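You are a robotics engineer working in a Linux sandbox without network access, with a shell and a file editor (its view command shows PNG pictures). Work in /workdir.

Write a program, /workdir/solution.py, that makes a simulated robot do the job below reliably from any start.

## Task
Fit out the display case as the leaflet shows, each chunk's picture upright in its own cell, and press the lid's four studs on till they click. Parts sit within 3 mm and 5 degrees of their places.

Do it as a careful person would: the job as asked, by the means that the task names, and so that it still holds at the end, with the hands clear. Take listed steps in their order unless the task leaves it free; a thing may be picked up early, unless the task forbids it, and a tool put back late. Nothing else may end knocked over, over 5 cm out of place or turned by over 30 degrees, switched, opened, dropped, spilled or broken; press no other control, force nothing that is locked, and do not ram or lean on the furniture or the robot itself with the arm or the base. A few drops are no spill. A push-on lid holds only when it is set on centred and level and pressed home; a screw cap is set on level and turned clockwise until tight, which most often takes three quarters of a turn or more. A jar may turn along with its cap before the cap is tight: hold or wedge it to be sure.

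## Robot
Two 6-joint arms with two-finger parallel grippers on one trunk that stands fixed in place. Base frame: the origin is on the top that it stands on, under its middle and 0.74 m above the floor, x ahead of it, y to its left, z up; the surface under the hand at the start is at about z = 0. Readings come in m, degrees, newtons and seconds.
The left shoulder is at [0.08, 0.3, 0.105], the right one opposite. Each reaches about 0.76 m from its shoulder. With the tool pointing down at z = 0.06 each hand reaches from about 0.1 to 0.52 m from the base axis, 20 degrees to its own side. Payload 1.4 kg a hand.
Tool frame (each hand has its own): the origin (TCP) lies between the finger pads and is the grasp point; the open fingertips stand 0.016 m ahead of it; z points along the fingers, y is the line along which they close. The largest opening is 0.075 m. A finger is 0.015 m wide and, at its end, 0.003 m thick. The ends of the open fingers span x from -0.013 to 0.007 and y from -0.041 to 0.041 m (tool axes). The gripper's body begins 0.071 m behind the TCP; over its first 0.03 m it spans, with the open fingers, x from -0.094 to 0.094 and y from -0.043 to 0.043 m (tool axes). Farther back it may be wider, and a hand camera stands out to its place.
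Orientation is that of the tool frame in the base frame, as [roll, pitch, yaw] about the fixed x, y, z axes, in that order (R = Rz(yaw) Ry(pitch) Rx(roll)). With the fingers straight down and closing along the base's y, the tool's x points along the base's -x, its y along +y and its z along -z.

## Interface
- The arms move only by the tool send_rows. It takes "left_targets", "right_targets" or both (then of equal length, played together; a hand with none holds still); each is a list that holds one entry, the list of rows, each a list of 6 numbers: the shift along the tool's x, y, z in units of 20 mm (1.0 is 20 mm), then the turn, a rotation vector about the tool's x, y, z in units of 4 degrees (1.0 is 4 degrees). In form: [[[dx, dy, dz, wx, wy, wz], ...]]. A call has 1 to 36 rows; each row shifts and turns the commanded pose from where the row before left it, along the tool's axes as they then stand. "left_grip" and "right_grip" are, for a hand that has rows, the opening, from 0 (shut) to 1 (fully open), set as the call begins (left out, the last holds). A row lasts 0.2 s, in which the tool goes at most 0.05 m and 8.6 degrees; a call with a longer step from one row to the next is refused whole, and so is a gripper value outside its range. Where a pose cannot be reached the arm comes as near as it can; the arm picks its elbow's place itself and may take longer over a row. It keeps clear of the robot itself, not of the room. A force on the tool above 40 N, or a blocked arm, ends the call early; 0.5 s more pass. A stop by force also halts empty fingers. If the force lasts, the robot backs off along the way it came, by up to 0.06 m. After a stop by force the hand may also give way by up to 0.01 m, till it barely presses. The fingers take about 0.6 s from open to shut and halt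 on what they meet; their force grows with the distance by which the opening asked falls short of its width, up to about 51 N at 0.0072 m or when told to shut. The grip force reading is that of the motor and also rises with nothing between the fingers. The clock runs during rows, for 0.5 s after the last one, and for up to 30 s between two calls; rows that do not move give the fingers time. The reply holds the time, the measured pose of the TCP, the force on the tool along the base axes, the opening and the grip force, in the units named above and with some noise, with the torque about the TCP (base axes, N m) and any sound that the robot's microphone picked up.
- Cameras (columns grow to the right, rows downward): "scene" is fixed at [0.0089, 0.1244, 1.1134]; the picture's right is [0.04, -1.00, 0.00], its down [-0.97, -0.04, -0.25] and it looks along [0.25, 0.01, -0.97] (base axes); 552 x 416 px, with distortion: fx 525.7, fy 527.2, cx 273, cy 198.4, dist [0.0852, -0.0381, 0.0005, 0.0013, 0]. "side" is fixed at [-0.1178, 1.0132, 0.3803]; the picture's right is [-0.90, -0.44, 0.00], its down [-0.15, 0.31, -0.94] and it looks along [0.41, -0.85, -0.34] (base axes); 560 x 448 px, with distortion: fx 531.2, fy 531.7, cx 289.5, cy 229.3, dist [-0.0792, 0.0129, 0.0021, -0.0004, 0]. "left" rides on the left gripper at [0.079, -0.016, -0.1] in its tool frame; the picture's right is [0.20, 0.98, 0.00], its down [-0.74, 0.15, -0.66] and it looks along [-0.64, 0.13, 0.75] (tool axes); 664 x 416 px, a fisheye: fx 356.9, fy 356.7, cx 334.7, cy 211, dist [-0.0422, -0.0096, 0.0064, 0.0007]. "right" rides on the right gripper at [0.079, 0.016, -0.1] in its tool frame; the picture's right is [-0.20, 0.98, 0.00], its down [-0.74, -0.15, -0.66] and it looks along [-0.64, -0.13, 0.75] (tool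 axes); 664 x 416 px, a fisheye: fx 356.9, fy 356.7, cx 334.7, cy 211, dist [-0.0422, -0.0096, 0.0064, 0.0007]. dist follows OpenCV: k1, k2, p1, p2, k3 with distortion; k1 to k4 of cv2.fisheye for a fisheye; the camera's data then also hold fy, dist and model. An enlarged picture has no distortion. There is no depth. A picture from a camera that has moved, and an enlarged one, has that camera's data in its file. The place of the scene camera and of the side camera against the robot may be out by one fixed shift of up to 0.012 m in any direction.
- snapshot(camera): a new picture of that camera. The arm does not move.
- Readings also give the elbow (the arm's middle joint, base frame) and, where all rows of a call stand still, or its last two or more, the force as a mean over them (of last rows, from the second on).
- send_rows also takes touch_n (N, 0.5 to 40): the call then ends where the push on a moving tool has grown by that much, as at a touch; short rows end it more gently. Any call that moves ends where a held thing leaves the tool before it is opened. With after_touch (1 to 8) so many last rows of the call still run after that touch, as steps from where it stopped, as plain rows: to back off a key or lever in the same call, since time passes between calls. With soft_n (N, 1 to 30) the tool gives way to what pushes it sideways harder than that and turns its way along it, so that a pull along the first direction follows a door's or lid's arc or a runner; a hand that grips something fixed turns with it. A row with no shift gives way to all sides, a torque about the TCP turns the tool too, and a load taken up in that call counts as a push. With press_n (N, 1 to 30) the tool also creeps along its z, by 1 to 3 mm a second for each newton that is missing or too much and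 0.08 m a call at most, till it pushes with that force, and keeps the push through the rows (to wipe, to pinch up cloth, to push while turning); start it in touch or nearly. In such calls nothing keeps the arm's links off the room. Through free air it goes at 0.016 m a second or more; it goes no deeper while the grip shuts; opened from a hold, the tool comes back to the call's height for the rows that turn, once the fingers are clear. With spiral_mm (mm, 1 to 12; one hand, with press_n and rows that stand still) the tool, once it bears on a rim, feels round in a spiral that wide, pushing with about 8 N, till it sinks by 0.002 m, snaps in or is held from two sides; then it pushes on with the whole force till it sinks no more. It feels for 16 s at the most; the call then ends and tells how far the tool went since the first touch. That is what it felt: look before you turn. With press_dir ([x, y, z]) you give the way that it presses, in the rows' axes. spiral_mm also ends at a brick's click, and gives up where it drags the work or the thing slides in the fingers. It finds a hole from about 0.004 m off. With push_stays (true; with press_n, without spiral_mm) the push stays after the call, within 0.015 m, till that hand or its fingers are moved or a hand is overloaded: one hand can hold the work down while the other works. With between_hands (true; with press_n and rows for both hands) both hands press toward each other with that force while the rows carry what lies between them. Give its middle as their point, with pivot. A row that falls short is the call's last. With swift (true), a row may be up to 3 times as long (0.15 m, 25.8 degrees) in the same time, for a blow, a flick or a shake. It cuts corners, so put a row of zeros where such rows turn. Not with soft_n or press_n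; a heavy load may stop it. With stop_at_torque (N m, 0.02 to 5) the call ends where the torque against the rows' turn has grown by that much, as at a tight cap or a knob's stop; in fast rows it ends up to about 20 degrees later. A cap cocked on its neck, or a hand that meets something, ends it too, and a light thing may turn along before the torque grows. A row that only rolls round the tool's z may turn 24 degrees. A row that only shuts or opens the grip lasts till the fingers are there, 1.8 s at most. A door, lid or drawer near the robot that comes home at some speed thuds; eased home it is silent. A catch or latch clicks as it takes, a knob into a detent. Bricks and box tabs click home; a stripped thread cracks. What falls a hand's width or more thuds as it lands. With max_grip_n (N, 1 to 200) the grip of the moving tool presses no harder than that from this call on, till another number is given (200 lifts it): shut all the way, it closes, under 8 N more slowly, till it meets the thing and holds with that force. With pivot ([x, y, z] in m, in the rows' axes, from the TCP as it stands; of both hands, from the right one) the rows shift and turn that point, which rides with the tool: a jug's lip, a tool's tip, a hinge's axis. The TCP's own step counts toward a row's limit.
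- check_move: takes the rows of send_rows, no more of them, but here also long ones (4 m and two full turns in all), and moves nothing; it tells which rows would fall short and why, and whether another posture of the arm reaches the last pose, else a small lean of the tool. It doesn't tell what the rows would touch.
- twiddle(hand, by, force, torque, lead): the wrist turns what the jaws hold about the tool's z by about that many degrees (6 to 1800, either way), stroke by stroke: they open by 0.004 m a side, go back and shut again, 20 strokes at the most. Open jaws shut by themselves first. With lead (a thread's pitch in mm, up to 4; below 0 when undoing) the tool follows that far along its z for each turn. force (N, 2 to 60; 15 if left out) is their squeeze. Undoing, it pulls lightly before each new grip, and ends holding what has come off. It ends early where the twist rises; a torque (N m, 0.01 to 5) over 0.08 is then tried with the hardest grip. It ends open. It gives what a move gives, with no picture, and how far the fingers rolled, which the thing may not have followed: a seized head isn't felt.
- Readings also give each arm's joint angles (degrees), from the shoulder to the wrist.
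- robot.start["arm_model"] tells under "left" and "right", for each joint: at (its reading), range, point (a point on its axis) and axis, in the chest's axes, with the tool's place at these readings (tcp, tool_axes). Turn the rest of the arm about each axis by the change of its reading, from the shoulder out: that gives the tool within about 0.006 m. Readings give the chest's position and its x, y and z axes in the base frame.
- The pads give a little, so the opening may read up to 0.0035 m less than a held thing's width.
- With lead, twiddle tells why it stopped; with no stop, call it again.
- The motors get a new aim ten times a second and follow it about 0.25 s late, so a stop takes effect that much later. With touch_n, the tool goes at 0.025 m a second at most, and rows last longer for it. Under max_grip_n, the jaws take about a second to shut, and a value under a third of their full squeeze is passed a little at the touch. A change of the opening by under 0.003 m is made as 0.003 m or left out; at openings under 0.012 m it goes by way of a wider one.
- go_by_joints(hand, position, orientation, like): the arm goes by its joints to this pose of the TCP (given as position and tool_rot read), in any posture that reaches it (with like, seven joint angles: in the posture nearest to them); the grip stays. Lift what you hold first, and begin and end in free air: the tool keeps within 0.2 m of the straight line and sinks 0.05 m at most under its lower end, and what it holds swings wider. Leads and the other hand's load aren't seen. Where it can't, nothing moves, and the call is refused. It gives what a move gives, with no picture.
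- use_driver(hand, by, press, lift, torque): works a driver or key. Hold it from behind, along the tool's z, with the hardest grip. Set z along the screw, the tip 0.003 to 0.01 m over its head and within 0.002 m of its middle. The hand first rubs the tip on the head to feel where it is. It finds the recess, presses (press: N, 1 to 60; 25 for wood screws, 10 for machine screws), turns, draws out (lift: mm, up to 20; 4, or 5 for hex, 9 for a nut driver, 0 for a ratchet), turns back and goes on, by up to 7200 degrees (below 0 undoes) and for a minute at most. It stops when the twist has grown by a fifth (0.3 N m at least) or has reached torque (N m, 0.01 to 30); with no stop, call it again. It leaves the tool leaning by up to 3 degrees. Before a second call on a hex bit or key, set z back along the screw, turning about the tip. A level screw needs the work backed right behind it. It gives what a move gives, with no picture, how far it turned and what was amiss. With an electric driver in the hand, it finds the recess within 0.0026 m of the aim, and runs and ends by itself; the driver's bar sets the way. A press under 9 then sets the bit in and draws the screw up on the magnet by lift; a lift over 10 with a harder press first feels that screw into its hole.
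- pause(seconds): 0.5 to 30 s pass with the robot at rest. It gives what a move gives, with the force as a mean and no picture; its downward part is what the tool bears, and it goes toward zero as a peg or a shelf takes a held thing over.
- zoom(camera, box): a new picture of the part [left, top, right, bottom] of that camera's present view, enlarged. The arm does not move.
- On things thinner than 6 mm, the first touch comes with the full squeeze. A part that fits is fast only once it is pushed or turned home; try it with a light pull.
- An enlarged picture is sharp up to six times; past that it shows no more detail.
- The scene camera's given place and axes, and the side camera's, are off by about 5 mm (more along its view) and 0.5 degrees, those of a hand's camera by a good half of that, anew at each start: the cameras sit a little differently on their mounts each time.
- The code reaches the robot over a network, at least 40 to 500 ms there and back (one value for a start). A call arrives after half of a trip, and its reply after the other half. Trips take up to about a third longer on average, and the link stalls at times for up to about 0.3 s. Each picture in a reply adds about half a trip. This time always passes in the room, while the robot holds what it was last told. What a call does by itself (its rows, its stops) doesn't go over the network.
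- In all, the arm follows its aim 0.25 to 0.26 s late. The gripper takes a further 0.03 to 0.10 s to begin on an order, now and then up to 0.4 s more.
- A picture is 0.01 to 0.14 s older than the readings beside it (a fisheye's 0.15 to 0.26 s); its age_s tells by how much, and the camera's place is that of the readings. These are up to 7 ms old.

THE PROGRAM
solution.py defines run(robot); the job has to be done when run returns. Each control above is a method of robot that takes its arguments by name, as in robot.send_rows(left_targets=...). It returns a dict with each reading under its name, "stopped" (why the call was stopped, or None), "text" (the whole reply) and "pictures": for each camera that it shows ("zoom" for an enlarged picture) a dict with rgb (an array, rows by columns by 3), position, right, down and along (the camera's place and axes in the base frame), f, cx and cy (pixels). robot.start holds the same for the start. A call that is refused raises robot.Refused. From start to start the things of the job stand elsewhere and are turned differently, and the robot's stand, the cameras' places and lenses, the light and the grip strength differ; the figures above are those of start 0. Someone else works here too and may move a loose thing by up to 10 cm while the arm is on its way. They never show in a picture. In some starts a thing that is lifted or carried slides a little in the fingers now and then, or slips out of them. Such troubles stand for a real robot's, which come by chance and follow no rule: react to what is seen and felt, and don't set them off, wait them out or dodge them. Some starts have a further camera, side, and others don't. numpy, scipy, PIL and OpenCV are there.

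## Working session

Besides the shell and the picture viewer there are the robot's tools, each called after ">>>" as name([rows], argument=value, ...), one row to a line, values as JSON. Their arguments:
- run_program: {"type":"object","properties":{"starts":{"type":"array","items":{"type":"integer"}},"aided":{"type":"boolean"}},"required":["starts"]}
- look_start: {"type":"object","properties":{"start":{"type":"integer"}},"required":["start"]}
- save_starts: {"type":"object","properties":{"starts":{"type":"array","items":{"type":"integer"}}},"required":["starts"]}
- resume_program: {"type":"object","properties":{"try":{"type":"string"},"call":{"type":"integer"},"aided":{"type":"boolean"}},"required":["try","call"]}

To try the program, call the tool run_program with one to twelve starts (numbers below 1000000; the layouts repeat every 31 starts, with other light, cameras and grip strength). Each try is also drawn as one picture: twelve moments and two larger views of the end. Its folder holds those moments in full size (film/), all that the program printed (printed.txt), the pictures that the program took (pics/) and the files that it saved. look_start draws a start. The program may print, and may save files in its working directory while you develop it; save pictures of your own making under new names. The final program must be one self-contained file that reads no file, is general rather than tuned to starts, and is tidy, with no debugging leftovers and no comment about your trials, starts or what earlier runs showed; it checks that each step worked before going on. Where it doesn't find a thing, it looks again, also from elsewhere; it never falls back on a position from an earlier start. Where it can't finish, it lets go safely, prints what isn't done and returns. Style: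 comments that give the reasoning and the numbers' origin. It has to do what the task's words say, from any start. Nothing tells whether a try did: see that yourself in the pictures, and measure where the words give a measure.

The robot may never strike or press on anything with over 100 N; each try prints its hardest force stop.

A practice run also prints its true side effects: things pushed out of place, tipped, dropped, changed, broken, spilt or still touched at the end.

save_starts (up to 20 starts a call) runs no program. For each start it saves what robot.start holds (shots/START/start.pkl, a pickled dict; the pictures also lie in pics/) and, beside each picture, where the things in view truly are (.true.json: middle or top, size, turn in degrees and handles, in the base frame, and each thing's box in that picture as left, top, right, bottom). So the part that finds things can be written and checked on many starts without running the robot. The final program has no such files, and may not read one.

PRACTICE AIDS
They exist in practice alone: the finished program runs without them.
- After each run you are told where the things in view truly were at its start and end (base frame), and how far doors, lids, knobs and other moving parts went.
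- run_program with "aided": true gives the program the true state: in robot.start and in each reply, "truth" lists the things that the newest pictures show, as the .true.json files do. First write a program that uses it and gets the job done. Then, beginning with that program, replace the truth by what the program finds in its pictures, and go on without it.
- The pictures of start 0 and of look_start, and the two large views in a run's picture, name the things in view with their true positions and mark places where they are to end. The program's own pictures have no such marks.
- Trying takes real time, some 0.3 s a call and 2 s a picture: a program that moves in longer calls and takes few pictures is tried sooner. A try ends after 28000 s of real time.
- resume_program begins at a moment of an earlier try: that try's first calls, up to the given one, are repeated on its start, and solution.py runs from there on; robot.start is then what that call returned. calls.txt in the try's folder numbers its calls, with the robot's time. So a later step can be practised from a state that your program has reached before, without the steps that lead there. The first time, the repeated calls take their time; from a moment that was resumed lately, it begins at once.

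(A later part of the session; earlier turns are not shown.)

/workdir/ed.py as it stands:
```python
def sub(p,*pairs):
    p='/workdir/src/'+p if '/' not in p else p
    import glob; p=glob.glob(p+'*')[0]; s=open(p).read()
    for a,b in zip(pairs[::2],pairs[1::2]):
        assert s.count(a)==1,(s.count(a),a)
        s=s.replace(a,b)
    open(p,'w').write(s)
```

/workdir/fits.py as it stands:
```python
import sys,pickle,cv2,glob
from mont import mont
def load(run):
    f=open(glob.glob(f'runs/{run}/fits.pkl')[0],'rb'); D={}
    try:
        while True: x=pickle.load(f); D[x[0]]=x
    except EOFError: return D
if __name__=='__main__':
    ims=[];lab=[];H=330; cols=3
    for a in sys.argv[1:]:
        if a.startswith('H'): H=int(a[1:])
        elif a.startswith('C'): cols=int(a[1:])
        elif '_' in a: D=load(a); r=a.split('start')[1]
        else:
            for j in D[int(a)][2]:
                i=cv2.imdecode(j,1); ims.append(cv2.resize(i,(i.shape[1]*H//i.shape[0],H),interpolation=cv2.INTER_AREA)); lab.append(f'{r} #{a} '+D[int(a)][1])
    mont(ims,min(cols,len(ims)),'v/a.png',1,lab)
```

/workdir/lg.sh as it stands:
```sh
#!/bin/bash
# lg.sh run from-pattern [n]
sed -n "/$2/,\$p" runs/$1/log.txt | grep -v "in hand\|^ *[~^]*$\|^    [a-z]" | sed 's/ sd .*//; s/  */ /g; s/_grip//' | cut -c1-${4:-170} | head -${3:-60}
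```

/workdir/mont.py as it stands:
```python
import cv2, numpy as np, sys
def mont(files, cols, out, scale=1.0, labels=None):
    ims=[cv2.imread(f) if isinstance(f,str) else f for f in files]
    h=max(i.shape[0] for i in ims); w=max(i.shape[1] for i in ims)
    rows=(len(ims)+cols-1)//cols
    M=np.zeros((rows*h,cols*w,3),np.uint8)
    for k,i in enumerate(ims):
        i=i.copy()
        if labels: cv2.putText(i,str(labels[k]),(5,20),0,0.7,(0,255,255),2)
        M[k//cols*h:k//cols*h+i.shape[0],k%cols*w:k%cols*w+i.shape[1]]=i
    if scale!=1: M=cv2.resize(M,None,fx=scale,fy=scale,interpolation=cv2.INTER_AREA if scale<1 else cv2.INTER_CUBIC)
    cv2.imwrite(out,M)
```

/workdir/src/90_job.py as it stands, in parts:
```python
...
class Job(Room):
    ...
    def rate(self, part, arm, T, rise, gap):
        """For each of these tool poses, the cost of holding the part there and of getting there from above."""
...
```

```bash
cd /workdir && cat > /tmp/p.py <<'EOF'
from ed import sub
sub('90','''        costs = np.array([self.rate(stud, arm, stud.site.T @ stud.seat, stud.depth, 0) + 3 * stud.costs for arm in self.arms])
''','''        tools = stud.site.T @ stud.seat @ stud.lie.grips
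        costs = np.array([self.rate(stud, arm, tools, stud.depth, 0) + 3 * stud.lie.costs for arm in self.arms])
''','(stud.site.T @ stud.grips[g])[:3, :3]','tools[g, :3, :3]')
EOF
PYTHONPATH=. python /tmp/p.py; grep -n "def press_home" -A8 src_bak24/90_job.py | head -12; ./lg.sh 027_start20 "plan lid" 130 150
```

```text
402:    def press_home(self, stud):
403-        """Press a stud that needs more than a grip can give with the shut fingertips, as upright as may be."""
404-        costs = np.array([self.rate(stud, arm, stud.site.T @ stud.seat, stud.depth, 0) + 3 * stud.costs for arm in self.arms])
405-        k, g = np.unravel_index(costs.argmin(), costs.shape)
406-        if np.isinf(costs[k, g]):
407-            raise Setback(f"no hand can press the {stud.name}")
408-        arm, R = self.arms[k], (stud.site.T @ stud.grips[g])[:3, :3]
409-        tip, clicks = np.array([np.clip(0.75 - 60 * R[2, 0], -4, 5), 0, 15.5]) * MM, arm.clicks      # their lowest point
410-
 987 305 plan lid at [ 0.58 -0.37 -0. ] taking 1.29 direct 1.94 right tilt 25 None
 991 306 send r 18 {'right': 0.53} [ 550.6 -352.8 103.9] F [0.03, -0.1, 0.21] gap 0.0399 
 992 307 fit#212 lid right 1 share 1.00 n 250 d [ 1.43 1.17 -5.46 1.07 0.29 0.09]
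 992 307 surprise 3.839091616586297
 994 308 send r 8 {} [ 573.6 -367.4 47.7] F [-1.12, 0.21, 0.02] gap 0.0399 
 995 309 fit#213 lid right 1 share 0.97 n 239 d [-0.28 0.02 -1.98 0.6 0.48 -0.1 ]
 997 310 send r 7 {} [ 576.8 -367.3 22.9] F [-0.3, 0.29, 0.72] gap 0.0399 
 997 310 at grasp [-1. 0.47 0.38 0.01 0. -0.07]
 999 311 send r 5 {'right': 0.0} [ 576.4 -366.5 21.5] F [0.39, -0.32, 0.79] gap 0.0213 
1002 312 send r 10 {} [ 559.7 -355. 82.5] F [-0.1, -0.7, -0.1] gap 0.0 stopped in row 7 (right hand): the held thing left the tool; the commanded pose
1002 312 SETBACK#2 the right arm was held up @ install place fetch take withdraw move follow
1003 313 send r 7 {} [ 555.1 -350.9 125.4] F [0.69, 0.27, -0.11] gap 0.0 
1005 314 send l 8 {} [303.4 346.1 166.6] F [0.31, -0.25, -0.27] gap 0.0391 
1008 315 send r 11 {} [ 302.7 -341.1 164.8] F [-0.41, 0.53, 0.72] gap 0.0 
1012 319 fit#214 lid scene 1 share 0.65 n 141 d [-2.52 4.36 -3.68 -0.6 1.62 -0.38]
1012 319 fit#215 lid scene 1 share 0.99 n 370 d [ 0.59 0.19 -3.06 0.18 -0.19 0.15]
1012 319 fit#216 lid scene 1 share 0.99 n 371 d [ 0.63 0.21 -2.99 0.17 -0.19 0.12]
1012 319 FOUND lid ['upright'] [ 569.29 -366.12 11.49] z [0. 0. 1.] x [-0.45 0.89 -0. ] TRUE []
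1013 319 plan lid at [ 0.57 -0.37 -0. ] taking 1.17 direct 1.59 right tilt 20 None
1016 320 send r 11 {'right': 0.53} [ 548.3 -361.3 104. ] F [-3.11, 0.42, -0.79] gap 0.0399 
1017 321 fit#217 lid right 1 share 1.00 n 267 d [ 1.74 -1.28 -1.36 0.37 0.41 0.2 ]
1017 321 fit#218 lid right 1 share 0.99 n 266 d [-0.11 -0.1 -0.18 0.22 0.38 0.07]
1017 321 fit#219 lid right 1 share 0.99 n 266 d [-0.11 -0.1 -0.18 0.22 0.38 0.07]
1017 321 FOUND lid ['upright'] [ 569.42 -365.82 11.46] z [0. 0. 1.] x [-0.45 0.89 -0. ] TRUE []
1019 322 send r 8 {} [ 562.5 -360.3 45. ] F [-1.73, 0.13, -0.04] gap 0.0399 
1020 323 fit#220 lid right 1 share 0.98 n 259 d [ 0.25 -0.45 0.15 0.26 0.42 0.06]
1022 324 send r 7 {} [ 564.8 -361.6 22.8] F [-0.2, -0.19, 0.36] gap 0.0399 
1022 324 at grasp [-0.36 -0.18 -0.22 -0.13 -0.16 -0.28]
1024 325 send r 5 {'right': 0.0} [ 565.1 -362.1 20.9] F [2.01, 0.18, 1.44] gap 0.0213 
1026 326 send r 10 {} [ 554.8 -361.7 80.5] F [0.6, -0.1, -1.4] gap 0.0 stopped in row 6 (right hand): the held thing left the tool; the commanded pose
1026 326 SETBACK#3 the right arm was held up @ install place fetch take withdraw move follow
1027 327 send r 7 {} [ 551. -361.2 125.4] F [-1.33, 0.07, -0.14] gap 0.0 
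1029 328 send r 11 {} [ 302.6 -340.7 164.6] F [-0.25, -0.33, 0.47] gap 0.0 
1033 332 fit#221 lid scene 1 share 0.66 n 143 d [-2.3 4.78 -2.84 -0.24 1.49 -0.29]
1033 332 fit#222 lid scene 1 share 0.98 n 366 d [ 0.47 1. -2.48 0.14 -0.16 -0.31]
1033 332 fit#223 lid scene 1 share 0.99 n 369 d [ 0.45 0.94 -2.55 0.15 -0.15 -0.31]
1033 332 FOUND lid ['upright'] [ 567.05 -364.87 11.49] z [0. 0. 1.] x [-0.45 0.89 -0. ] TRUE []
1033 332 plan lid at [ 0.57 -0.36 -0. ] taking 1.58 direct 2.22 right tilt 25 None
1036 333 send r 11 {'right': 0.53} [ 540.8 -361.9 99.8] F [-2.49, 0.12, -1.17] gap 0.0399 
1037 334 fit#224 lid right 1 share 1.00 n 269 d [ 0.53 -1.18 -0.05 0.19 0.41 0.04]
1037 334 fit#225 lid right 1 share 1.00 n 269 d [-0.09 -0.08 -0.13 0.19 0.3 0.04]
1037 334 fit#226 lid right 1 share 1.00 n 269 d [-0.09 -0.08 -0.13 0.19 0.3 0.05]
1037 334 FOUND lid ['upright'] [ 567.17 -364.66 11.48] z [0. 0. 1.] x [-0.45 0.9 -0. ] TRUE []
1039 335 send r 7 {} [ 561.8 -360.6 44.1] F [-0.7, 0.18, -0.04] gap 0.0399 
1040 336 fit#227 lid right 1 share 0.96 n 252 d [-0.42 0.17 0.34 0.2 0.27 0.03]
1041 337 send r 7 {} [ 561.7 -361.2 23.6] F [-0.05, 0.06, 0.5] gap 0.0399 
1042 338 send r 4 {} [ 560.9 -360.2 21.7] F [-0.97, -0.07, 0.11] gap 0.0399 
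1042 338 at grasp [ 0.87 -0.92 0.66 0.24 -0.02 -0.23]
1044 339 send r 5 {'right': 0.0} [ 561.3 -360.2 21.3] F [-2.4, -0.04, -0.12] gap 0.0213 
1048 340 send r 10 {} [ 538.9 -358.7 92.2] F [0.24, 0.02, -3.67] gap 0.0213 
1063 341 send r 35 {} [181.2 17.2 99.1] F [-0.49, -1.21, -2.68] gap 0.0213 
1064 342 fit#228 case right 1 share 0.90 n 596 d [ 1.62 -0.31 4.36 -0.1 -0.74 0.05]
1064 342 surprise 4.037564906962254
1064 342 fit#229 lid right 1 share 0.61 n 67 d [ 0.72 0.01 -0.46 -0.69 0.75 -0.01]
1069 343 send r 15 {} [170.7 24.4 78.1] F [-0.3, 1.1, -1.6] gap 0.0213 
1070 344 fit#230 case right 1 share 0.84 n 548 d [ 0.15 -0.64 1.44 0.01 -0.27 -0.04]
1070 344 fit#231 lid right 1 share 0.72 n 66 d [ 0.04 0.08 0.04 -0.13 0.11 -0.03]
1070 344 line up [-1.1 -0.64 16.55 -0.31 -0.07 0.54] 2.03632009325104
1074 345 send r 14 {} [171.6 23.1 79.5] F [1.6, 0.7, -1.9] gap 0.0213 
1076 346 fit#232 case right 1 share 0.83 n 564 d [-0.11 -0.98 0.77 0.02 -0.23 -0.05]
1076 346 fit#233 lid right 1 share 0.68 n 65 d [-0.05 0. -0.05 -0.06 -0. 0.04]
1076 346 line up [ 0.04 -0.43 17.76 -0.09 0.05 -0.04] 0.5402402004259926
1077 347 send r 4 {} [171.2 23.4 75.4] F [0.28, 0.74, -2.17] gap 0.0213 
1089 348 send r 36 {} [172.2 22.7 67.7] F [-0.9, -1.5, -2.1] gap 0.0213 
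1089 348 shallow [ 0.41 0.36 6.23 0.03 0.06 -0.16]
1101 349 send r 21 {'press_n': 4} [170.6 23.3 62.1] F [0.32, 0.25, 2.27] gap 0.0213 
1103 350 fit#234 case right 1 share 0.84 n 562 d [ 0.45 0.76 0.2 0.1 -0.17 0.06]
1103 350 fit#235 lid right 1 share 0.60 n 66 d [-0.67 -0.28 0.69 0.08 -0.31 0.05]
1103 350 after wiggle [-0.66 -0.75 1.19 -0.09 0.29 -0. ]
1110 351 send r 7 {'press_n': 12} [170.9 23.2 61.4] F [1.76, 1.65, 9.05] gap 0.0213 
1115 352 send r 7 {'press_n': 1.5} [171.1 23.2 61.8] F [-0.26, -0.92, 0.12] gap 0.0213 
1120 353 send r 5 {'right': 0.53} [171.1 23.3 62.1] F [0.0, -0.3, 0.02] gap 0.0403 
1121 354 send r 7 {} [176.3 21.1 103.3] F [-0.37, 0.08, -0.81] gap 0.0403 
1123 355 fit#236 case right 1 share 0.88 n 621 d [-1.09 -1.46 0.21 -0.02 -0.07 -0.19]
1123 355 fit#237 lid right 1 share 0.59 n 95 d [-0.55 0.11 -5.51 -0.32 0.44 0.37]
1123 355 fit#238 lid right 1 share 0.84 n 138 d [-3.46 -5.28 -6.51 1.82 -1.23 2.85]
1123 355 surprise 6.036468284457675
1123 355 surprise 5.492786546677727
1123 355 surprise 4.523617894683692
1123 355 surprise 3.821376542910545
1123 355 LEFT lid [-5.5 -7.2 0.6 0.7 0.1 2.1] max 12.9 TRUE [-0.1 -1. 12.5] yaw 0 tilt 0
1123 355 SETBACK#4 the lid does not sit in its place @ install place
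1123 355 plan lid at [0.16 0.03 0.04] taking 0.00 direct 0.00 left tilt 1 None
1128 356 send r 28 {} [ 305.1 -341. 163.4] F [0.32, 0.06, 1.1] gap 0.0403 
1131 357 send l 19 {'left': 0.53} [165.1 31. 106.1] F [-0.57, 1.5, -0.42] gap 0.0391 
1132 358 fit#239 case left 1 share 0.89 n 500 d [ 2.07 -0.39 0.65 0.14 -0.2 0.03]
1132 358 fit#240 lid left 1 share 0.48 n 58 d [ 5.58 10.93 1.32 0.24 -0.29 -1.99]
1133 358 fit#241 lid left 1 share 0.64 n 80 d [15.78 8.6 -5.62 0.81 -0.25 -2. ]
1133 358 surprise 4.0833752826762915
1133 358 surprise 3.9906255505659103
1133 358 surprise 3.6718324166178733
1134 359 send l 6 {} [175.2 18.9 81.9] F [-0.56, 0.68, -0.12] gap 0.0391 
1135 360 fit#242 case left 1 share 0.92 n 468 d [-0.47 -0.15 4.39 0.42 0.71 0.24]
1135 360 fit#243 lid left 1 share 0.66 n 75 d [-1.05 0.38 -1.6 0.31 -0.05 -0.16]
1139 361 send l 7 {} [176.3 20.3 60. ] F [0.44, -1.88, 10.44] gap 0.0391 
1142 362 send l 4 {} [176.4 20.6 59.5] F [0.95, -3.43, 16.88] gap 0.0391 
1142 362 at grasp [ 0.16 -0.12 -2.12 0.06 -0.11 0.22]
1148 363 send l 5 {'left': 0.0} [175.2 20.6 59.3] F [-0.32, -3.03, 15.08] gap 0.0209 
1151 364 send l 7 {} [175.9 18.8 97. ] F [0.28, -0.24, -3.65] gap 0.0209 
1153 365 send l 4 {} [176.2 27.9 107.7] F [0.17, -0.77, -3.01] gap 0.0209 
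1154 366 fit#244 case left 1 share 0.80 n 407 d [ 2.49 0.29 1.64 0.23 -0.19 -0.04]
1155 366 fit#245 lid left 1 share 0.77 n 99 d [ 3.45 0.16 2.98 -1.17 1.25 0.76]
1159 367 send l 16 {} [173.7 32.7 78.3] F [0.3, 0.4, -1.9] gap 0.0209 
1160 368 fit#246 case left 1 share 0.74 n 366 d [ 1.27 0.37 0.73 0.17 -0.13 0.03]
1160 368 fit#247 lid left 1 share 0.69 n 99 d [ 0.53 0.06 -0.3 0.21 -0.26 -0.28]
1160 368 line up [ 0.14 -0.05 18.51 -0.04 -0.16 -0.23] 0.6474558620856857
1162 369 send l 4 {} [173.4 33.2 74.7] F [-0.37, 0.19, -1.82] gap 0.0209 
1175 370 send l 36 {} [173. 33.9 66.2] F [1.1, -0.2, -2.0] gap 0.0209 
1175 370 shallow [-1.8 -0.6 6.37 0.05 0.61 -0.22]
1185 371 send l 21 {'press_n': 4} [173. 33.8 65.5] F [-0.21, 0.92, 2.03] gap 0.0209 
1186 372 fit#248 case left 1 share 0.76 n 371 d [-0.4 1.62 -0.06 0.2 -0.04 -0.22]
1186 372 fit#249 lid left 1 share 0.69 n 105 d [ 0.56 0.27 -0.78 0.33 2.43 -0.11]
1186 372 after wiggle [-1.67 1.1 5.31 0.38 2.05 -0.19]
1189 373 send l 7 {} [178.5 32.4 80.4] F [0.16, -1.28, -2.2] gap 0.0209 
1195 374 send l 15 {'press_n': 6} [178.1 33.8 65.6] F [-0.11, -0.68, 1.31] gap 0.0209 
1195 374 level [-0.31 -0.15 -5.75 -0.1 0.26 0.46]
1197 375 send l 4 {} [178.7 32.6 68.6] F [-0.5, 0.65, -3.21] gap 0.0209 
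1201 376 send l 14 {} [171.6 32.5 72.3] F [0.3, 0.2, -3.3] gap 0.0209 
1202 377 fit#250 case left 1 share 0.75 n 375 d [ 0.47 -0.38 0.54 0.18 -0.02 0.17]
1202 377 fit#251 lid left 1 share 0.53 n 81 d [-0.5 -0.15 -4.19 -0.55 2.24 -0.12]
1202 377 fit#252 lid left 1 share 0.71 n 110 d [ 1.19 0.26 -6.4 0.55 2.53 -0.07]
1202 377 line up [ 1.48 -1.29 11.65 -0.04 2.15 -0.44] 2.438901004061092
1205 378 send l 14 {} [172.6 35.3 77.5] F [0.2, 0.3, -3.5] gap 0.0209 
1207 379 fit#253 case left 1 share 0.77 n 398 d [ 0.38 -0.55 0.4 0.12 -0.01 0.08]
1207 379 fit#254 lid left 1 share 0.72 n 109 d [ 0.15 0.12 -0.19 0.33 -0.09 -0.12]
1207 379 line up [-0.27 -0.16 17.08 0.24 0.17 0.04] 0.32345206570369434
1208 380 send l 4 {} [173. 34.7 76.4] F [-0.4, -0.24, -2.14] gap 0.0209 
1221 381 send l 36 {} [172.9 36. 66.5] F [0.2, -2.0, -1.6] gap 0.0209 
1221 381 shallow [-0.97 0.31 6.17 0.24 0.17 -0.04]
1230 382 send l 21 {'press_n': 4} [173.5 36.4 66. ] F [-0.02, -1.01, 3.8] gap 0.0209 
```

```bash
cd /workdir && python fits.py 027_start20 237 238 240 241 243 247 H330 C3; grep -n "class Lid" -A62 src/40_models.py
```

```text
98:class Lid(Shape):
99-    """The clear sheet with its knob. The sheet hides nothing; it makes what lies behind it paler and bluer."""
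100-
101-    HAZE = np.array([0.06, 0.15, 0.10])
102-
103-    def __init__(self):
104-        self.knob = Turned([(8, 3), (10.8, 11), (10.8, 23)])
105-        super().__init__([(box((-149, 149), (-75, 75), (0, 3)), MAT), (box((-9, 9), (-9, 9), (3, 23)), BRASS)],
106-                         [loop(rectangle(0.149, 0.075, LID_THICKNESS))])
107-
108-    def cast(self, T, rays):
109-        return self.knob.cast(T, rays)
110-
111-    def outline(self, picture, T, others):
112-        edges, outward = self.edges.copy(), np.cross(self.edges[:, 3:], UP)
113-        edges[((inverse(T)[:3, 3] - edges[:, :3]) * outward).sum(1) > 0, 2] = 0     # near sides end at their foot
114-        X, uv, normal = edge_pixels(picture, T, edges)
115-        out = picture.project(carry(T, edges[:, :3] + MM * outward)) - uv
116-        normal *= -np.sign((out * normal).sum(1, keepdims=True))
117-        distance, behind, _ = cast([(self, T)] + list(others), unit(X))
118-        keep = picture.inside(uv) & (distance > np.linalg.norm(X, axis=1)) & (behind == MAT)
119-        for side in -4, 4:
120-            keep &= cast(others, picture.rays(uv + side * normal))[1] == MAT
121-        sheet = edges[keep, :3], normal[keep], np.tile(self.HAZE, (keep.sum(), 1))
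122-        return tuple(map(np.vstack, zip(sheet, self.knob.outline(picture, T, others))))
123-
124-
125-def ring(n, radii):
126-    angles, r = np.arange(n) * 2 * np.pi / n, np.resize(radii, n)
127-    return np.c_[r * np.sin(angles), 1.8 + r * np.cos(angles)]
128-
129-
130-def mirrored(half):
131-    return np.vstack([half, np.array(half)[::-1] * [-1, 1]])
132-
133-
134-# Each chunk's paint and the outline of its symbol (mm; +y is up in its picture), in the
135-# leaflet's order: back row from left to right, then front row, as seen from the nameplate.
136-CHUNKS = {
137-    "red": ((185, 45, 35), mirrored([(0, 6.2), (1.3, 9.1), (5, 10.3), (8.4, 8.8), (9.9, 5.4), (8.3, 1.6),
138-                                     (1.7, -4.4), (0, -7)])),
139-    "yellow": ((205, 160, 28), ring(22, [9.4, 6])),
140-    "blue": ((40, 72, 140), mirrored([(0, 8.1), (2.5, 1.2), (3.9, 1.2), (6.3, 8.7), (8.4, 2.2), (9.7, 0.4),
141-                                      (9.6, -4.5)])),
142-    "pink": ((225, 125, 145), ring(32, [8.6])),
143-    "green": ((42, 103, 42), ring(50, [9.7, 9.4, 8.8, 7.7, 6.4, 5, 6.4, 7.7, 8.8, 9.4])),
144-    "black": ((52, 43, 42), [(3.9, 11), (-6.5, 0.4), (-0.6, 0.2), (-3.5, -7.5), (6.8, 3.8), (1.1, 4)]),
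145-    "orange": ((190, 90, 22), mirrored([(0, 11.4), (8, 2.4), (3.2, 2.6), (3.5, -7.3)])),
146-    "purple": ((100, 45, 118), ring(10, [9.7, 4.4])),
147-}
148-
149-
150-class Chunk(Shape):
151-    """A lump of stone. Its outline is irregular, so it is known by the picture on its flat top."""
152-
153-    HALF, FINE = 15, 10         # the drawing reaches 15 mm each way, with 10 pixels to the millimetre
154-    smear = 0.1
155-
156-    def __init__(self, colour):
157-        super().__init__([(np.vstack([circle(MM, z, 12) * [18, 16, 1] for z in (0, CHUNK_HEIGHT)]), HIDING)],
158-                         berth=3 * MM)
159-        self.colour, (paint, symbol) = colour, CHUNKS[colour]
160-        white, dark, n = (210, 185, 165), (42, 34, 30), 2 * self.HALF * self.FINE
```

View /workdir/v/a.png

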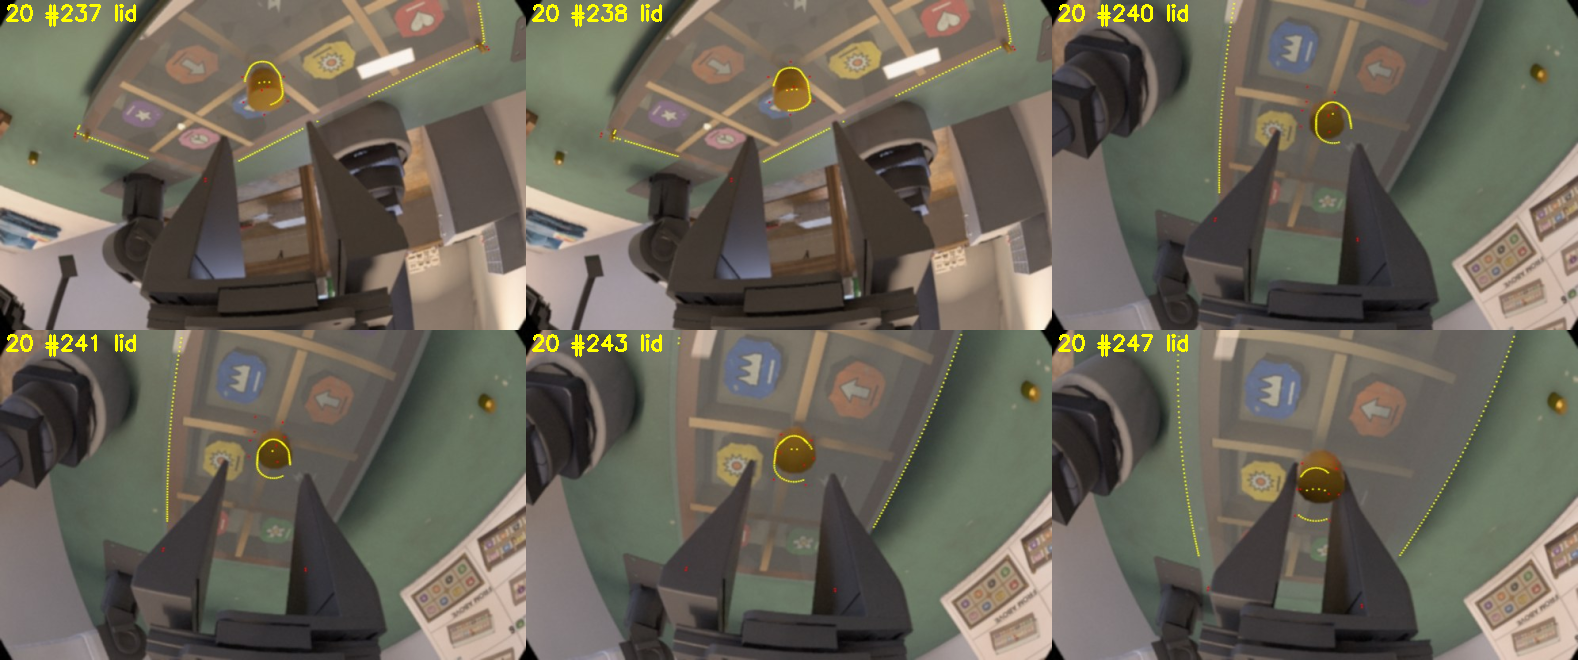

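```bash
cd /workdir && grep -h "LEFT lid" runs/027*/log.txt | cut -c1-150; echo; grep -h "LEFT.*divider" runs/027*/log.txt | sed 's/.*max \([0-9.]*\).*/\1/' | sort -n | tail -8 | tr '\n' ' '; echo;  grep -h "LEFT stud" runs/027*/log.txt | cut -c1-130;  echo; grep -h "LEFT purple\|plan purple\|SETB.*purple" runs/027_start17/log.txt | cut -c1-170; grep -h "LEFT yellow\|plan yellow" runs/027_start24/log.txt | cut -c1-170; ./lg.sh 027_start17 "plan purple" 16 150; ./lg.sh 027_start18 "plan pink" 30 150 | grep -v fit#
```

```text
1468 505 LEFT lid [-0.5 -0.8  0.2  0.3 -0.3 -0.2] max 1.3 TRUE [ 1.  -0.  12.5] yaw 0 tilt 0
1152 366 LEFT lid [ 2.  -2.1  0.1 -0.1 -0.2  0.3] max 2.9 TRUE [-0.  -1.  12.5] yaw 0 tilt 0
1123 355 LEFT lid [-5.5 -7.2  0.6  0.7  0.1  2.1] max 12.9 TRUE [-0.1 -1.  12.5] yaw 0 tilt 0
1288 399 LEFT lid [ 0.2  1.7  3.4  0.   1.2 -0.4] max 6.5 TRUE [-19.1   0.7  18.5] yaw 0 tilt 2
1012 322 LEFT lid [-1.   0.  -0.9  0.1  0.1 -0.1] max 1.2 TRUE [ 1.   0.  12.5] yaw 0 tilt 0
1394 395 LEFT lid [-2.1  1.1 -2.8  1.3  0.4  0.1] max 5.6 TRUE [ 1.   0.  12.5] yaw 0 tilt 0
1257 383 LEFT lid [ 1.5 -1.4 -2.8 -0.9  0.8 -0.7] max 6.0 TRUE [ 1.  -0.2 12.5] yaw 0 tilt 0
1174 378 LEFT lid [ 0.2  1.2 -0.3  0.   0.1  0.2] max 1.8 TRUE [ 0.9  1.1 12.5] yaw 0 tilt 0
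1338 367 LEFT lid [ 1.   0.9  0.6  0.1  0.1 -0.1] max 1.1 TRUE [-0.   1.  12.5] yaw -0 tilt 0
1254 376 LEFT lid [-5.2 -4.1 -1.8  0.4  0.9 -1.2] max 7.1 TRUE [ 0.8 -1.1 12.5] yaw 0 tilt 0
1363 400 LEFT lid [ 0.9  0.6 -2.7  0.1 -0.3 -0.3] max 3.7 TRUE [-0.2 -1.  12.5] yaw 0 tilt 0
1244 363 LEFT lid [ 1.6 -1.2  0.2 -0.2 -0.4  0.5] max 2.5 TRUE [ 1.   0.  12.5] yaw 0 tilt 0
1143 373 LEFT lid [-1.  -2.3 -2.   0.4  0.4  0.1] max 3.7 TRUE [-1.   0.1 12.5] yaw 0 tilt 0
1380 384 LEFT lid [ 0.4 -0.4 -1.7 -0.  -0.2 -0.1] max 2.2 TRUE [-1.   0.1 12.5] yaw 1 tilt 0

2.4 2.8 2.8 3.0 3.6 3.6 4.0 4.1 
1550 536 LEFT stud 1 [ 0.2  0.1  1.1 -0.   0.6  0.4] max 1.1 TRUE [ 0.3 -0.4  9.5] yaw 87 tilt 0
1664 583 LEFT stud 2 [ 0.   0.2  2.7  0.6 -0.4 -0.1] max 2.8 TRUE [-73.  268.2   9.5] yaw 12 tilt 0
1780 628 LEFT stud 3 [ 0.2  0.3  1.2  0.6 -0.  -0. ] max 1.3 TRUE [-208.2  -82.5  -30.5] yaw 81 tilt 0
1870 659 LEFT stud 4 [-0.2  0.5  1.3 -0.9 -0.6  0. ] max 1.4 TRUE [-1.6  0.6 11.5] yaw -56 tilt 0
1212 391 LEFT stud 1 [ 0.2  0.2  2.   0.1 -0.4 -0.2] max 2.0 TRUE [-0.6 -0.2  9.5] yaw -74 tilt 0
1274 415 LEFT stud 2 [ 0.2  0.3  1.  -0.8 -1.6  0. ] max 1.3 TRUE [ 0.3 -0.4 11.5] yaw 69 tilt 0
1071 346 LEFT stud 1 [ 0.2 -0.2  3.2 -0.2 -0.1 -0.2] max 3.3 TRUE [-288.8  214.4  -30.5] yaw -72 tilt 0
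1469 423 LEFT stud 1 [ 1.8  0.1  0.8 -0.2  0.5 -0.2] max 1.5 TRUE [-215.   241.6  -30.5] yaw -64 tilt 0
1337 415 LEFT stud 1 [-0.2 -0.3 -0.2  0.3 -0.4 -0. ] max 0.5 TRUE [ 0.3 -0.4  9.5] yaw -11 tilt 0
1408 443 LEFT stud 2 [-0.3  0.6  0.  -0.5 -0.2  0.3] max 0.8 TRUE [ 197.4 -195.9    9.5] yaw 4 tilt 0
1521 486 LEFT stud 3 [ 0.1  0.1  1.1 -0.4  0.2  0.2] max 1.1 TRUE [ 131.3 -278.2    9.5] yaw -41 tilt 0
1246 405 LEFT stud 1 [ 0.3 -0.2  2.5  0.7  0.3  0.1] max 2.6 TRUE [ 0.5 -0.8 11.5] yaw 26 tilt 0
1423 398 LEFT stud 1 [-1.   1.2  1.2  1.6  0.5 -0.2] max 1.4 TRUE [-122.9 -136.3  -30.5] yaw 25 tilt 0
1440 428 LEFT stud 1 [ 0.   0.2  1.  -0.9  0.8  0. ] max 1.1 TRUE [-0.1  0.5 11.5] yaw 52 tilt 0
1324 394 LEFT stud 1 [ 1.   0.6  2.2 -0.3 -0.2 -0.1] max 2.2 TRUE [-303.3   40.8  -30.5] yaw -22 tilt 0
1217 400 LEFT stud 1 [ 1.2  0.4 -0.3 -0.   1.   0.2] max 1.4 TRUE [  89.2 -301.9  -30.5] yaw -41 tilt 0
1450 408 LEFT stud 1 [-0.5  0.2  1.7 -0.9 -0.5 -0.1] max 1.9 TRUE [-0.4  0.7 11.5] yaw -56 tilt 0

1004 319 plan purple chunk at [ 0.14 -0.23  0.  ] taking 1.40 direct 1.92 right tilt 0 None
1016 328 SETBACK#3 the fingers missed the purple chunk @ install place fetch take
1016 328 plan purple chunk at [ 0.14 -0.23  0.  ] taking 1.31 direct 1.83 right tilt 0 None
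1017 328 plan purple chunk at [ 0.14 -0.23  0.  ] taking 0.06 direct 4.32 right tilt 5 [ 0.15 -0.14]
1047 341 plan purple chunk at [ 0.15 -0.14  0.  ] taking 0.55 direct 0.83 right tilt 5 None
1125 373 LEFT purple chunk [ 1.3  0.6 -3.6 -1.7  0.1 -0.3] max 4.1 TRUE [ 1.1  2.4 10.5] yaw -1 tilt 0
1131 375 plan purple chunk at [ 0.33 -0.06  0.01] taking 0.97 direct 1.24 right tilt 7 None
1200 403 LEFT purple chunk [ 1.   3.  -3.2 -1.5  0.2 -0.6] max 3.6 TRUE [ 1.1  4.4 10.5] yaw -1 tilt 0
1200 403 SETBACK#4 the purple chunk does not sit in its place @ install place
1200 403 plan purple chunk at [ 0.33 -0.06  0.  ] taking 1.94 direct 2.21 right tilt 6 None
1246 424 LEFT purple chunk [ 0.4  1.6 -3.5 -2.   0.3 -0.3] max 4.0 TRUE [ 1.1  3.4 10.5] yaw -1 tilt 0
1246 424 SETBACK#5 the purple chunk does not sit in its place @ install place
1246 424 plan purple chunk at [ 0.33 -0.06  0.  ] taking 2.26 direct 3.58 right tilt 3 None
1312 447 LEFT purple chunk [ 0.4  3.  -0.8 -0.5  0.6  0.5] max 3.3 TRUE [ 0.1  2.4 10.5] yaw 0 tilt 0
1312 447 SETBACK#6 the purple chunk does not sit in its place @ install place
1313 447 plan purple chunk at [ 0.33 -0.06  0.01] taking 0.64 direct 0.92 right tilt 5 None
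1359 469 LEFT purple chunk [-0.8  1.2 -2.6 -1.2 -0.1 -0.3] max 2.9 TRUE [-0.9  2.5 10.5] yaw -1 tilt 0
 720 169 plan yellow chunk at [ 0.36 -0.22  0.  ] taking 0.50 direct 0.75 right tilt 0 None
 761 188 LEFT yellow chunk [-1.7  0.9  0.4 -0.2 -0.4  0.5] max 2.0 TRUE [-1.4  0.9 10.5] yaw 1 tilt 0
 761 188 plan yellow chunk at [ 0.3  -0.06  0.01] taking 0.80 direct 1.05 right tilt 0 None
 805 207 LEFT yellow chunk [-1.   0.1  0.3  0.   0.1 -0.2] max 1.1 TRUE [-0.6 -0.2 10.5] yaw 0 tilt 0
1004 319 plan purple chunk at [ 0.14 -0.23 0. ] taking 1.40 direct 1.92 right tilt 0 None
1006 320 send r 9 {'right': 0.69} [ 136.4 -218.1 104.5] F [0.62, 0.14, 0.61] gap 0.0522 
1007 321 fit#205 purple chunk right 1 share 0.93 n 2285 d [-1.54 -1.07 0.35 -0.21 0.24 -0.07]
1009 322 send r 8 {} [ 141.1 -223.1 41.3] F [0.55, 0.31, 0.4] gap 0.0522 
1010 323 fit#206 purple chunk right 1 share 0.90 n 2285 d [-0.49 -0.09 -0.14 -0.05 0.08 -0.2 ]
1011 324 send r 6 {} [ 141.4 -222.1 36.7] F [-1.2, 0.5, 1.0] gap 0.0522 right hand out of reach, approached as far as the arm can: row 2 (row 2: the a
1012 325 send r 5 {} [ 141.4 -222.1 36.7] F [0.9, -0.3, 1.0] gap 0.0522 right hand out of reach, approached as far as the arm can: row 1 (row 1: the a
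1012 325 at grasp [ -1.92 1.58 -18.58 0.58 0.29 -0.14]
1013 326 send r 5 {'right': 0.0} [ 141.7 -222.4 36.8] F [0.06, 0.04, 0.06] gap 0.0 
1014 327 send r 5 {'right': 0.7} [ 141.7 -222.4 36.8] F [-0.13, 0.09, -0.02] gap 0.0522 
1016 328 send r 9 {} [ 143.7 -221.8 101.4] F [0.08, -0.4, -0.8] gap 0.0522 
1016 328 SETBACK#3 the fingers missed the purple chunk @ install place fetch take
1016 328 plan purple chunk at [ 0.14 -0.23 0. ] taking 1.31 direct 1.83 right tilt 0 None
1017 328 refused right [ 55.57 -27.01 149.43 57.58 -0. -41.52]
1017 328 plan purple chunk at [ 0.14 -0.23 0. ] taking 0.06 direct 4.32 right tilt 5 [ 0.15 -0.14]
1021 329 send r 16 {'right': 0.69} [ 146.1 -216.8 106.8] F [0.98, 0.33, 0.73] gap 0.0522 
 730 205 plan pink chunk at [0.47 0.3 0. ] taking 0.51 direct 0.76 left tilt 0 None
 731 206 send r 5 {} [ 320.3 -289.9 193.2] F [-0.48, 0.02, -0.5] gap 0.052 
 736 207 send l 31 {'left': 0.69} [470.5 297.7 108.3] F [-0.59, -0.34, 0.04] gap 0.052 
 739 209 send l 8 {} [471. 296.7 45.5] F [0.23, -0.27, 0.3] gap 0.052 
 744 211 send l 7 {} [472.3 295.7 19.2] F [0.23, -0.09, 0.9] gap 0.052 
 744 211 at grasp [-0.01 -0.36 0.73 0.05 0.11 -0.04]
 746 212 send l 5 {'left': 0.0} [473.3 296.3 18.7] F [0.13, 0.25, 2.11] gap 0.0331 
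 750 213 send l 11 {} [475.4 296.9 103. ] F [-0.33, -0.21, -0.96] gap 0.0331 
 755 214 send l 18 {} [300.3 267.7 106.8] F [1.39, 0.56, 0.08] gap 0.0331 
 759 216 send l 7 {} [302.4 267.5 62.1] F [-0.03, 0.01, 0.17] gap 0.0331 
 764 218 send l 6 {} [300.8 269.4 31.7] F [0.04, -0.21, 0.48] gap 0.0331 
 769 219 send l 14 {} [298.7 269.3 26.5] F [0.6, -0.2, -0.1] gap 0.0331 
 770 220 line up [ 0.37 1.64 1.02 0.15 0.24 -0.03] 1.6503687141381334
 775 221 send l 14 {} [300.8 269.5 27.1] F [1.0, 0.6, -0.3] gap 0.0331 
 777 222 line up [-0.01 -0.41 1.53 -0.04 -0.17 0.02] 0.4207821072662494
 781 223 send l 7 {'press_n': 2} [300.6 269.3 26. ] F [-0.36, 0.03, 1.34] gap 0.0331 
 783 224 down [-0.1 -0.31 0.48 -0.07 -0.16 -0.03]
 785 225 send l 5 {'left': 0.52} [300.9 269.4 25.4] F [-0.64, -0.02, 0.77] gap 0.0391 
```

```bash
cd /workdir && ./lg.sh 027_start17 "^1313 447 plan purple" 60 170 | grep -v "^.* send . .* {}" | head -32; grep -h "LEFT.*chunk" runs/027*/log.txt | sed 's/.*LEFT \([a-z]*\) chunk \[/\1 /; s/[][]/ /g; s/max\|TRUE\|yaw\|tilt//g' > /tmp/c.txt; python -c "
import numpy as np
L=[l.split() for l in open('/tmp/c.txt')]; L=[l for l in L if len(l)==13]
A=np.array([l[1:] for l in L],float); np.set_printoptions(precision=2,suppress=True)
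print(len(A),A.mean(0),A.std(0))
e=np.hypot(A[:,7],A[:,8])
for i in np.argsort(-e)[:14]: print(L[i])
print()
for i in np.argsort(-abs(A[:,2]))[:12]: print(L[i])
"
```

```text
1313 447 plan purple chunk at [ 0.33 -0.06 0.01] taking 0.64 direct 0.92 right tilt 5 None
1314 448 send r 5 {'right': 0.53} [316.7 -49.2 105.3] F [0.8, 0.9, 0.28] gap 0.0391 
1315 449 fit#299 case right 1 share 0.91 n 915 d [ 1.01 -0.63 -0.31 -0.08 -0.11 0.04]
1315 449 fit#300 purple chunk right 1 share 0.94 n 2285 d [-0.09 -0.78 -0.74 -0.64 -0.08 -0.02]
1318 451 fit#301 case right 1 share 0.86 n 629 d [-0.81 -0.51 -0.27 0.05 -0.03 -0.21]
1318 451 fit#302 purple chunk right 1 share 0.92 n 2285 d [-0.43 -0.59 -0.32 0.24 -0.37 -0.06]
1321 453 at grasp [-0.76 -0.09 1.28 0.06 0.2 0.08]
1324 454 send r 5 {'right': 0.0} [322.2 -48. 26.6] F [-0.02, 0.04, 0.4] gap 0.0329 
1331 457 fit#303 case right 1 share 0.92 n 878 d [-0.07 -0.47 -0.49 0.02 -0.09 -0.1 ]
1331 457 fit#304 purple chunk right 1 share 0.85 n 2285 d [-0.14 -0.79 -1.25 0.4 -0.65 0.52]
1335 459 fit#305 case right 1 share 0.86 n 678 d [-0.32 -0.31 -0.12 0.03 -0.05 -0.09]
1335 459 fit#306 purple chunk right 1 share 0.83 n 2285 d [-0.06 -0.57 -0.37 -0.43 -0.15 0.07]
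1344 462 fit#307 case right 1 share 0.82 n 508 d [ 1.05 0.69 0.19 0.09 -0.07 0.16]
1344 462 fit#308 purple chunk right 1 share 0.83 n 2285 d [-0.03 -0.35 -0.3 -0.24 -0.13 0.04]
1344 462 line up [-0.41 -3.25 1.98 -0.34 0.26 -0.23] 3.319950051180985
1349 464 fit#309 case right 1 share 0.82 n 521 d [ 0.24 0.32 0.19 0.06 -0. 0.01]
1349 464 fit#310 purple chunk right 1 share 0.85 n 2285 d [-0.06 -0.08 -0.27 0.36 -0.03 -0.02]
1349 464 line up [-0.16 -0.45 2.31 0.27 0.01 -0.13] 0.5834241027676753
1352 465 send r 7 {'press_n': 2} [322.7 -48.5 26.9] F [-0.28, -0.19, 0.95] gap 0.0331 
1354 466 fit#311 case right 1 share 0.81 n 500 d [0.42 0.23 0.07 0.05 0.03 0.11]
1354 466 fit#312 purple chunk right 1 share 0.86 n 2285 d [-0.05 -0.15 -0.26 0.42 -0.07 -0.02]
1354 466 down [-0.95 0.45 -2.36 0.72 0.2 -0.12]
1356 467 send r 5 {'right': 0.52} [322.8 -48.8 26.8] F [-0.96, -0.62, 0.84] gap 0.0391 
1359 469 fit#313 case right 1 share 0.92 n 909 d [ 0.22 -0.02 -0.14 -0.01 0.01 0.12]
1359 469 fit#314 purple chunk right 1 share 0.94 n 2285 d [ 0.55 0.9 0. -2.23 -0.37 -0.17]
1359 469 LEFT purple chunk [-0.8 1.2 -2.6 -1.2 -0.1 -0.3] max 2.9 TRUE [-0.9 2.5 10.5] yaw -1 tilt 0
1359 469 plan lid at [ 0.53 -0.42 -0. ] taking 0.56 direct 0.81 right tilt 15 None
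1362 470 send r 14 {'right': 0.53} [ 513.5 -404.9 109.9] F [-2.77, 0.29, -0.85] gap 0.0391 
1363 471 fit#315 lid right 1 share 1.00 n 231 d [ 0.41 -0.13 -2.65 -0.34 0.24 0.03]
1365 473 fit#316 lid right 1 share 0.94 n 206 d [-0.88 1.02 -1.25 -0.27 0.33 0.21]
1368 475 at grasp [-0.88 -0.55 -0.2 -0.09 0.02 -0.42]
1370 476 send r 5 {'right': 0.0} [ 534.1 -404.5 24.6] F [0.58, 0.27, 2.7] gap 0.0212 
101 [-0.01  0.1  -0.15 -0.07 -0.03  0.03  1.21  0.    0.55 10.5  -0.05  0.  ] [0.65 0.76 1.   0.66 0.5  0.32 0.69 0.83 1.1  0.   0.55 0.  ]
['purple', '1.', '3.', '-3.2', '-1.5', '0.2', '-0.6', '3.6', '1.1', '4.4', '10.5', '-1', '0']
['purple', '0.4', '1.6', '-3.5', '-2.', '0.3', '-0.3', '4.0', '1.1', '3.4', '10.5', '-1', '0']
['purple', '-0.8', '1.2', '-2.6', '-1.2', '-0.1', '-0.3', '2.9', '-0.9', '2.5', '10.5', '-1', '0']
['purple', '1.3', '0.6', '-3.6', '-1.7', '0.1', '-0.3', '4.1', '1.1', '2.4', '10.5', '-1', '0']
['purple', '-0.3', '-0.3', '-2.3', '1.1', '-0.4', '0.2', '2.7', '-1.4', '-2.2', '10.5', '-0', '0']
['purple', '1.5', '-1.', '-1.5', '-0.6', '0.1', '0.1', '1.7', '2.5', '0.3', '10.5', '0', '0']
['purple', '0.4', '3.', '-0.8', '-0.5', '0.6', '0.5', '3.3', '0.1', '2.4', '10.5', '0', '0']
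['red', '0.8', '-0.1', '-0.1', '-0.', '-0.', '0.2', '0.9', '1.8', '1.4', '10.5', '-1', '0']
['green', '0.6', '1.2', '0.1', '-0.1', '-0.8', '0.2', '1.2', '1.5', '1.7', '10.5', '0', '0']
['black', '1.1', '0.7', '1.1', '0.4', '-1.2', '-0.7', '1.5', '1.', '2.', '10.5', '0', '0']
['red', '-0.8', '1.5', '-1.', '0.1', '0.2', '0.3', '1.6', '-1.', '2.', '10.5', '0', '0']
['pink', '0.9', '-0.2', '0.8', '0.2', '-0.9', '0.2', '1.1', '1.7', '-1.4', '10.5', '0', '0']
['blue', '0.4', '0.5', '-1.5', '-0.4', '1.', '0.4', '1.9', '1.6', '1.4', '10.5', '0', '0']
['black', '-0.2', '0.', '0.6', '-0.9', '0.3', '-0.2', '0.9', '-1.5', '1.4', '10.5', '-1', '0']

['purple', '1.3', '0.6', '-3.6', '-1.7', '0.1', '-0.3', '4.1', '1.1', '2.4', '10.5', '-1', '0']
['purple', '0.4', '1.6', '-3.5', '-2.', '0.3', '-0.3', '4.0', '1.1', '3.4', '10.5', '-1', '0']
['purple', '1.', '3.', '-3.2', '-1.5', '0.2', '-0.6', '3.6', '1.1', '4.4', '10.5', '-1', '0']
['purple', '-0.8', '1.2', '-2.6', '-1.2', '-0.1', '-0.3', '2.9', '-0.9', '2.5', '10.5', '-1', '0']
['purple', '-0.3', '-0.3', '-2.3', '1.1', '-0.4', '0.2', '2.7', '-1.4', '-2.2', '10.5', '-0', '0']
['black', '-0.', '-0.4', '2.1', '-0.5', '-0.7', '0.1', '2.4', '-0.6', '0.8', '10.5', '0', '0']
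['black', '0.2', '-0.4', '1.6', '-1.', '0.1', '-0.2', '1.9', '-0.1', '0.2', '10.5', '-1', '0']
['purple', '-0.7', '-0.7', '-1.6', '0.6', '-0.1', '0.2', '1.8', '-0.5', '-0.4', '10.5', '1', '0']
['purple', '1.5', '-1.', '-1.5', '-0.6', '0.1', '0.1', '1.7', '2.5', '0.3', '10.5', '0', '0']
['blue', '0.4', '0.5', '-1.5', '-0.4', '1.', '0.4', '1.9', '1.6', '1.4', '10.5', '0', '0']
['blue', '0.3', '-1.', '-1.4', '0.1', '-1.', '0.2', '1.7', '-0.5', '-1.', '10.5', '0', '0']
['orange', '-0.4', '0.2', '1.4', '0.2', '0.3', '0.1', '1.5', '-0.5', '-0.6', '10.5', '0', '0']
```

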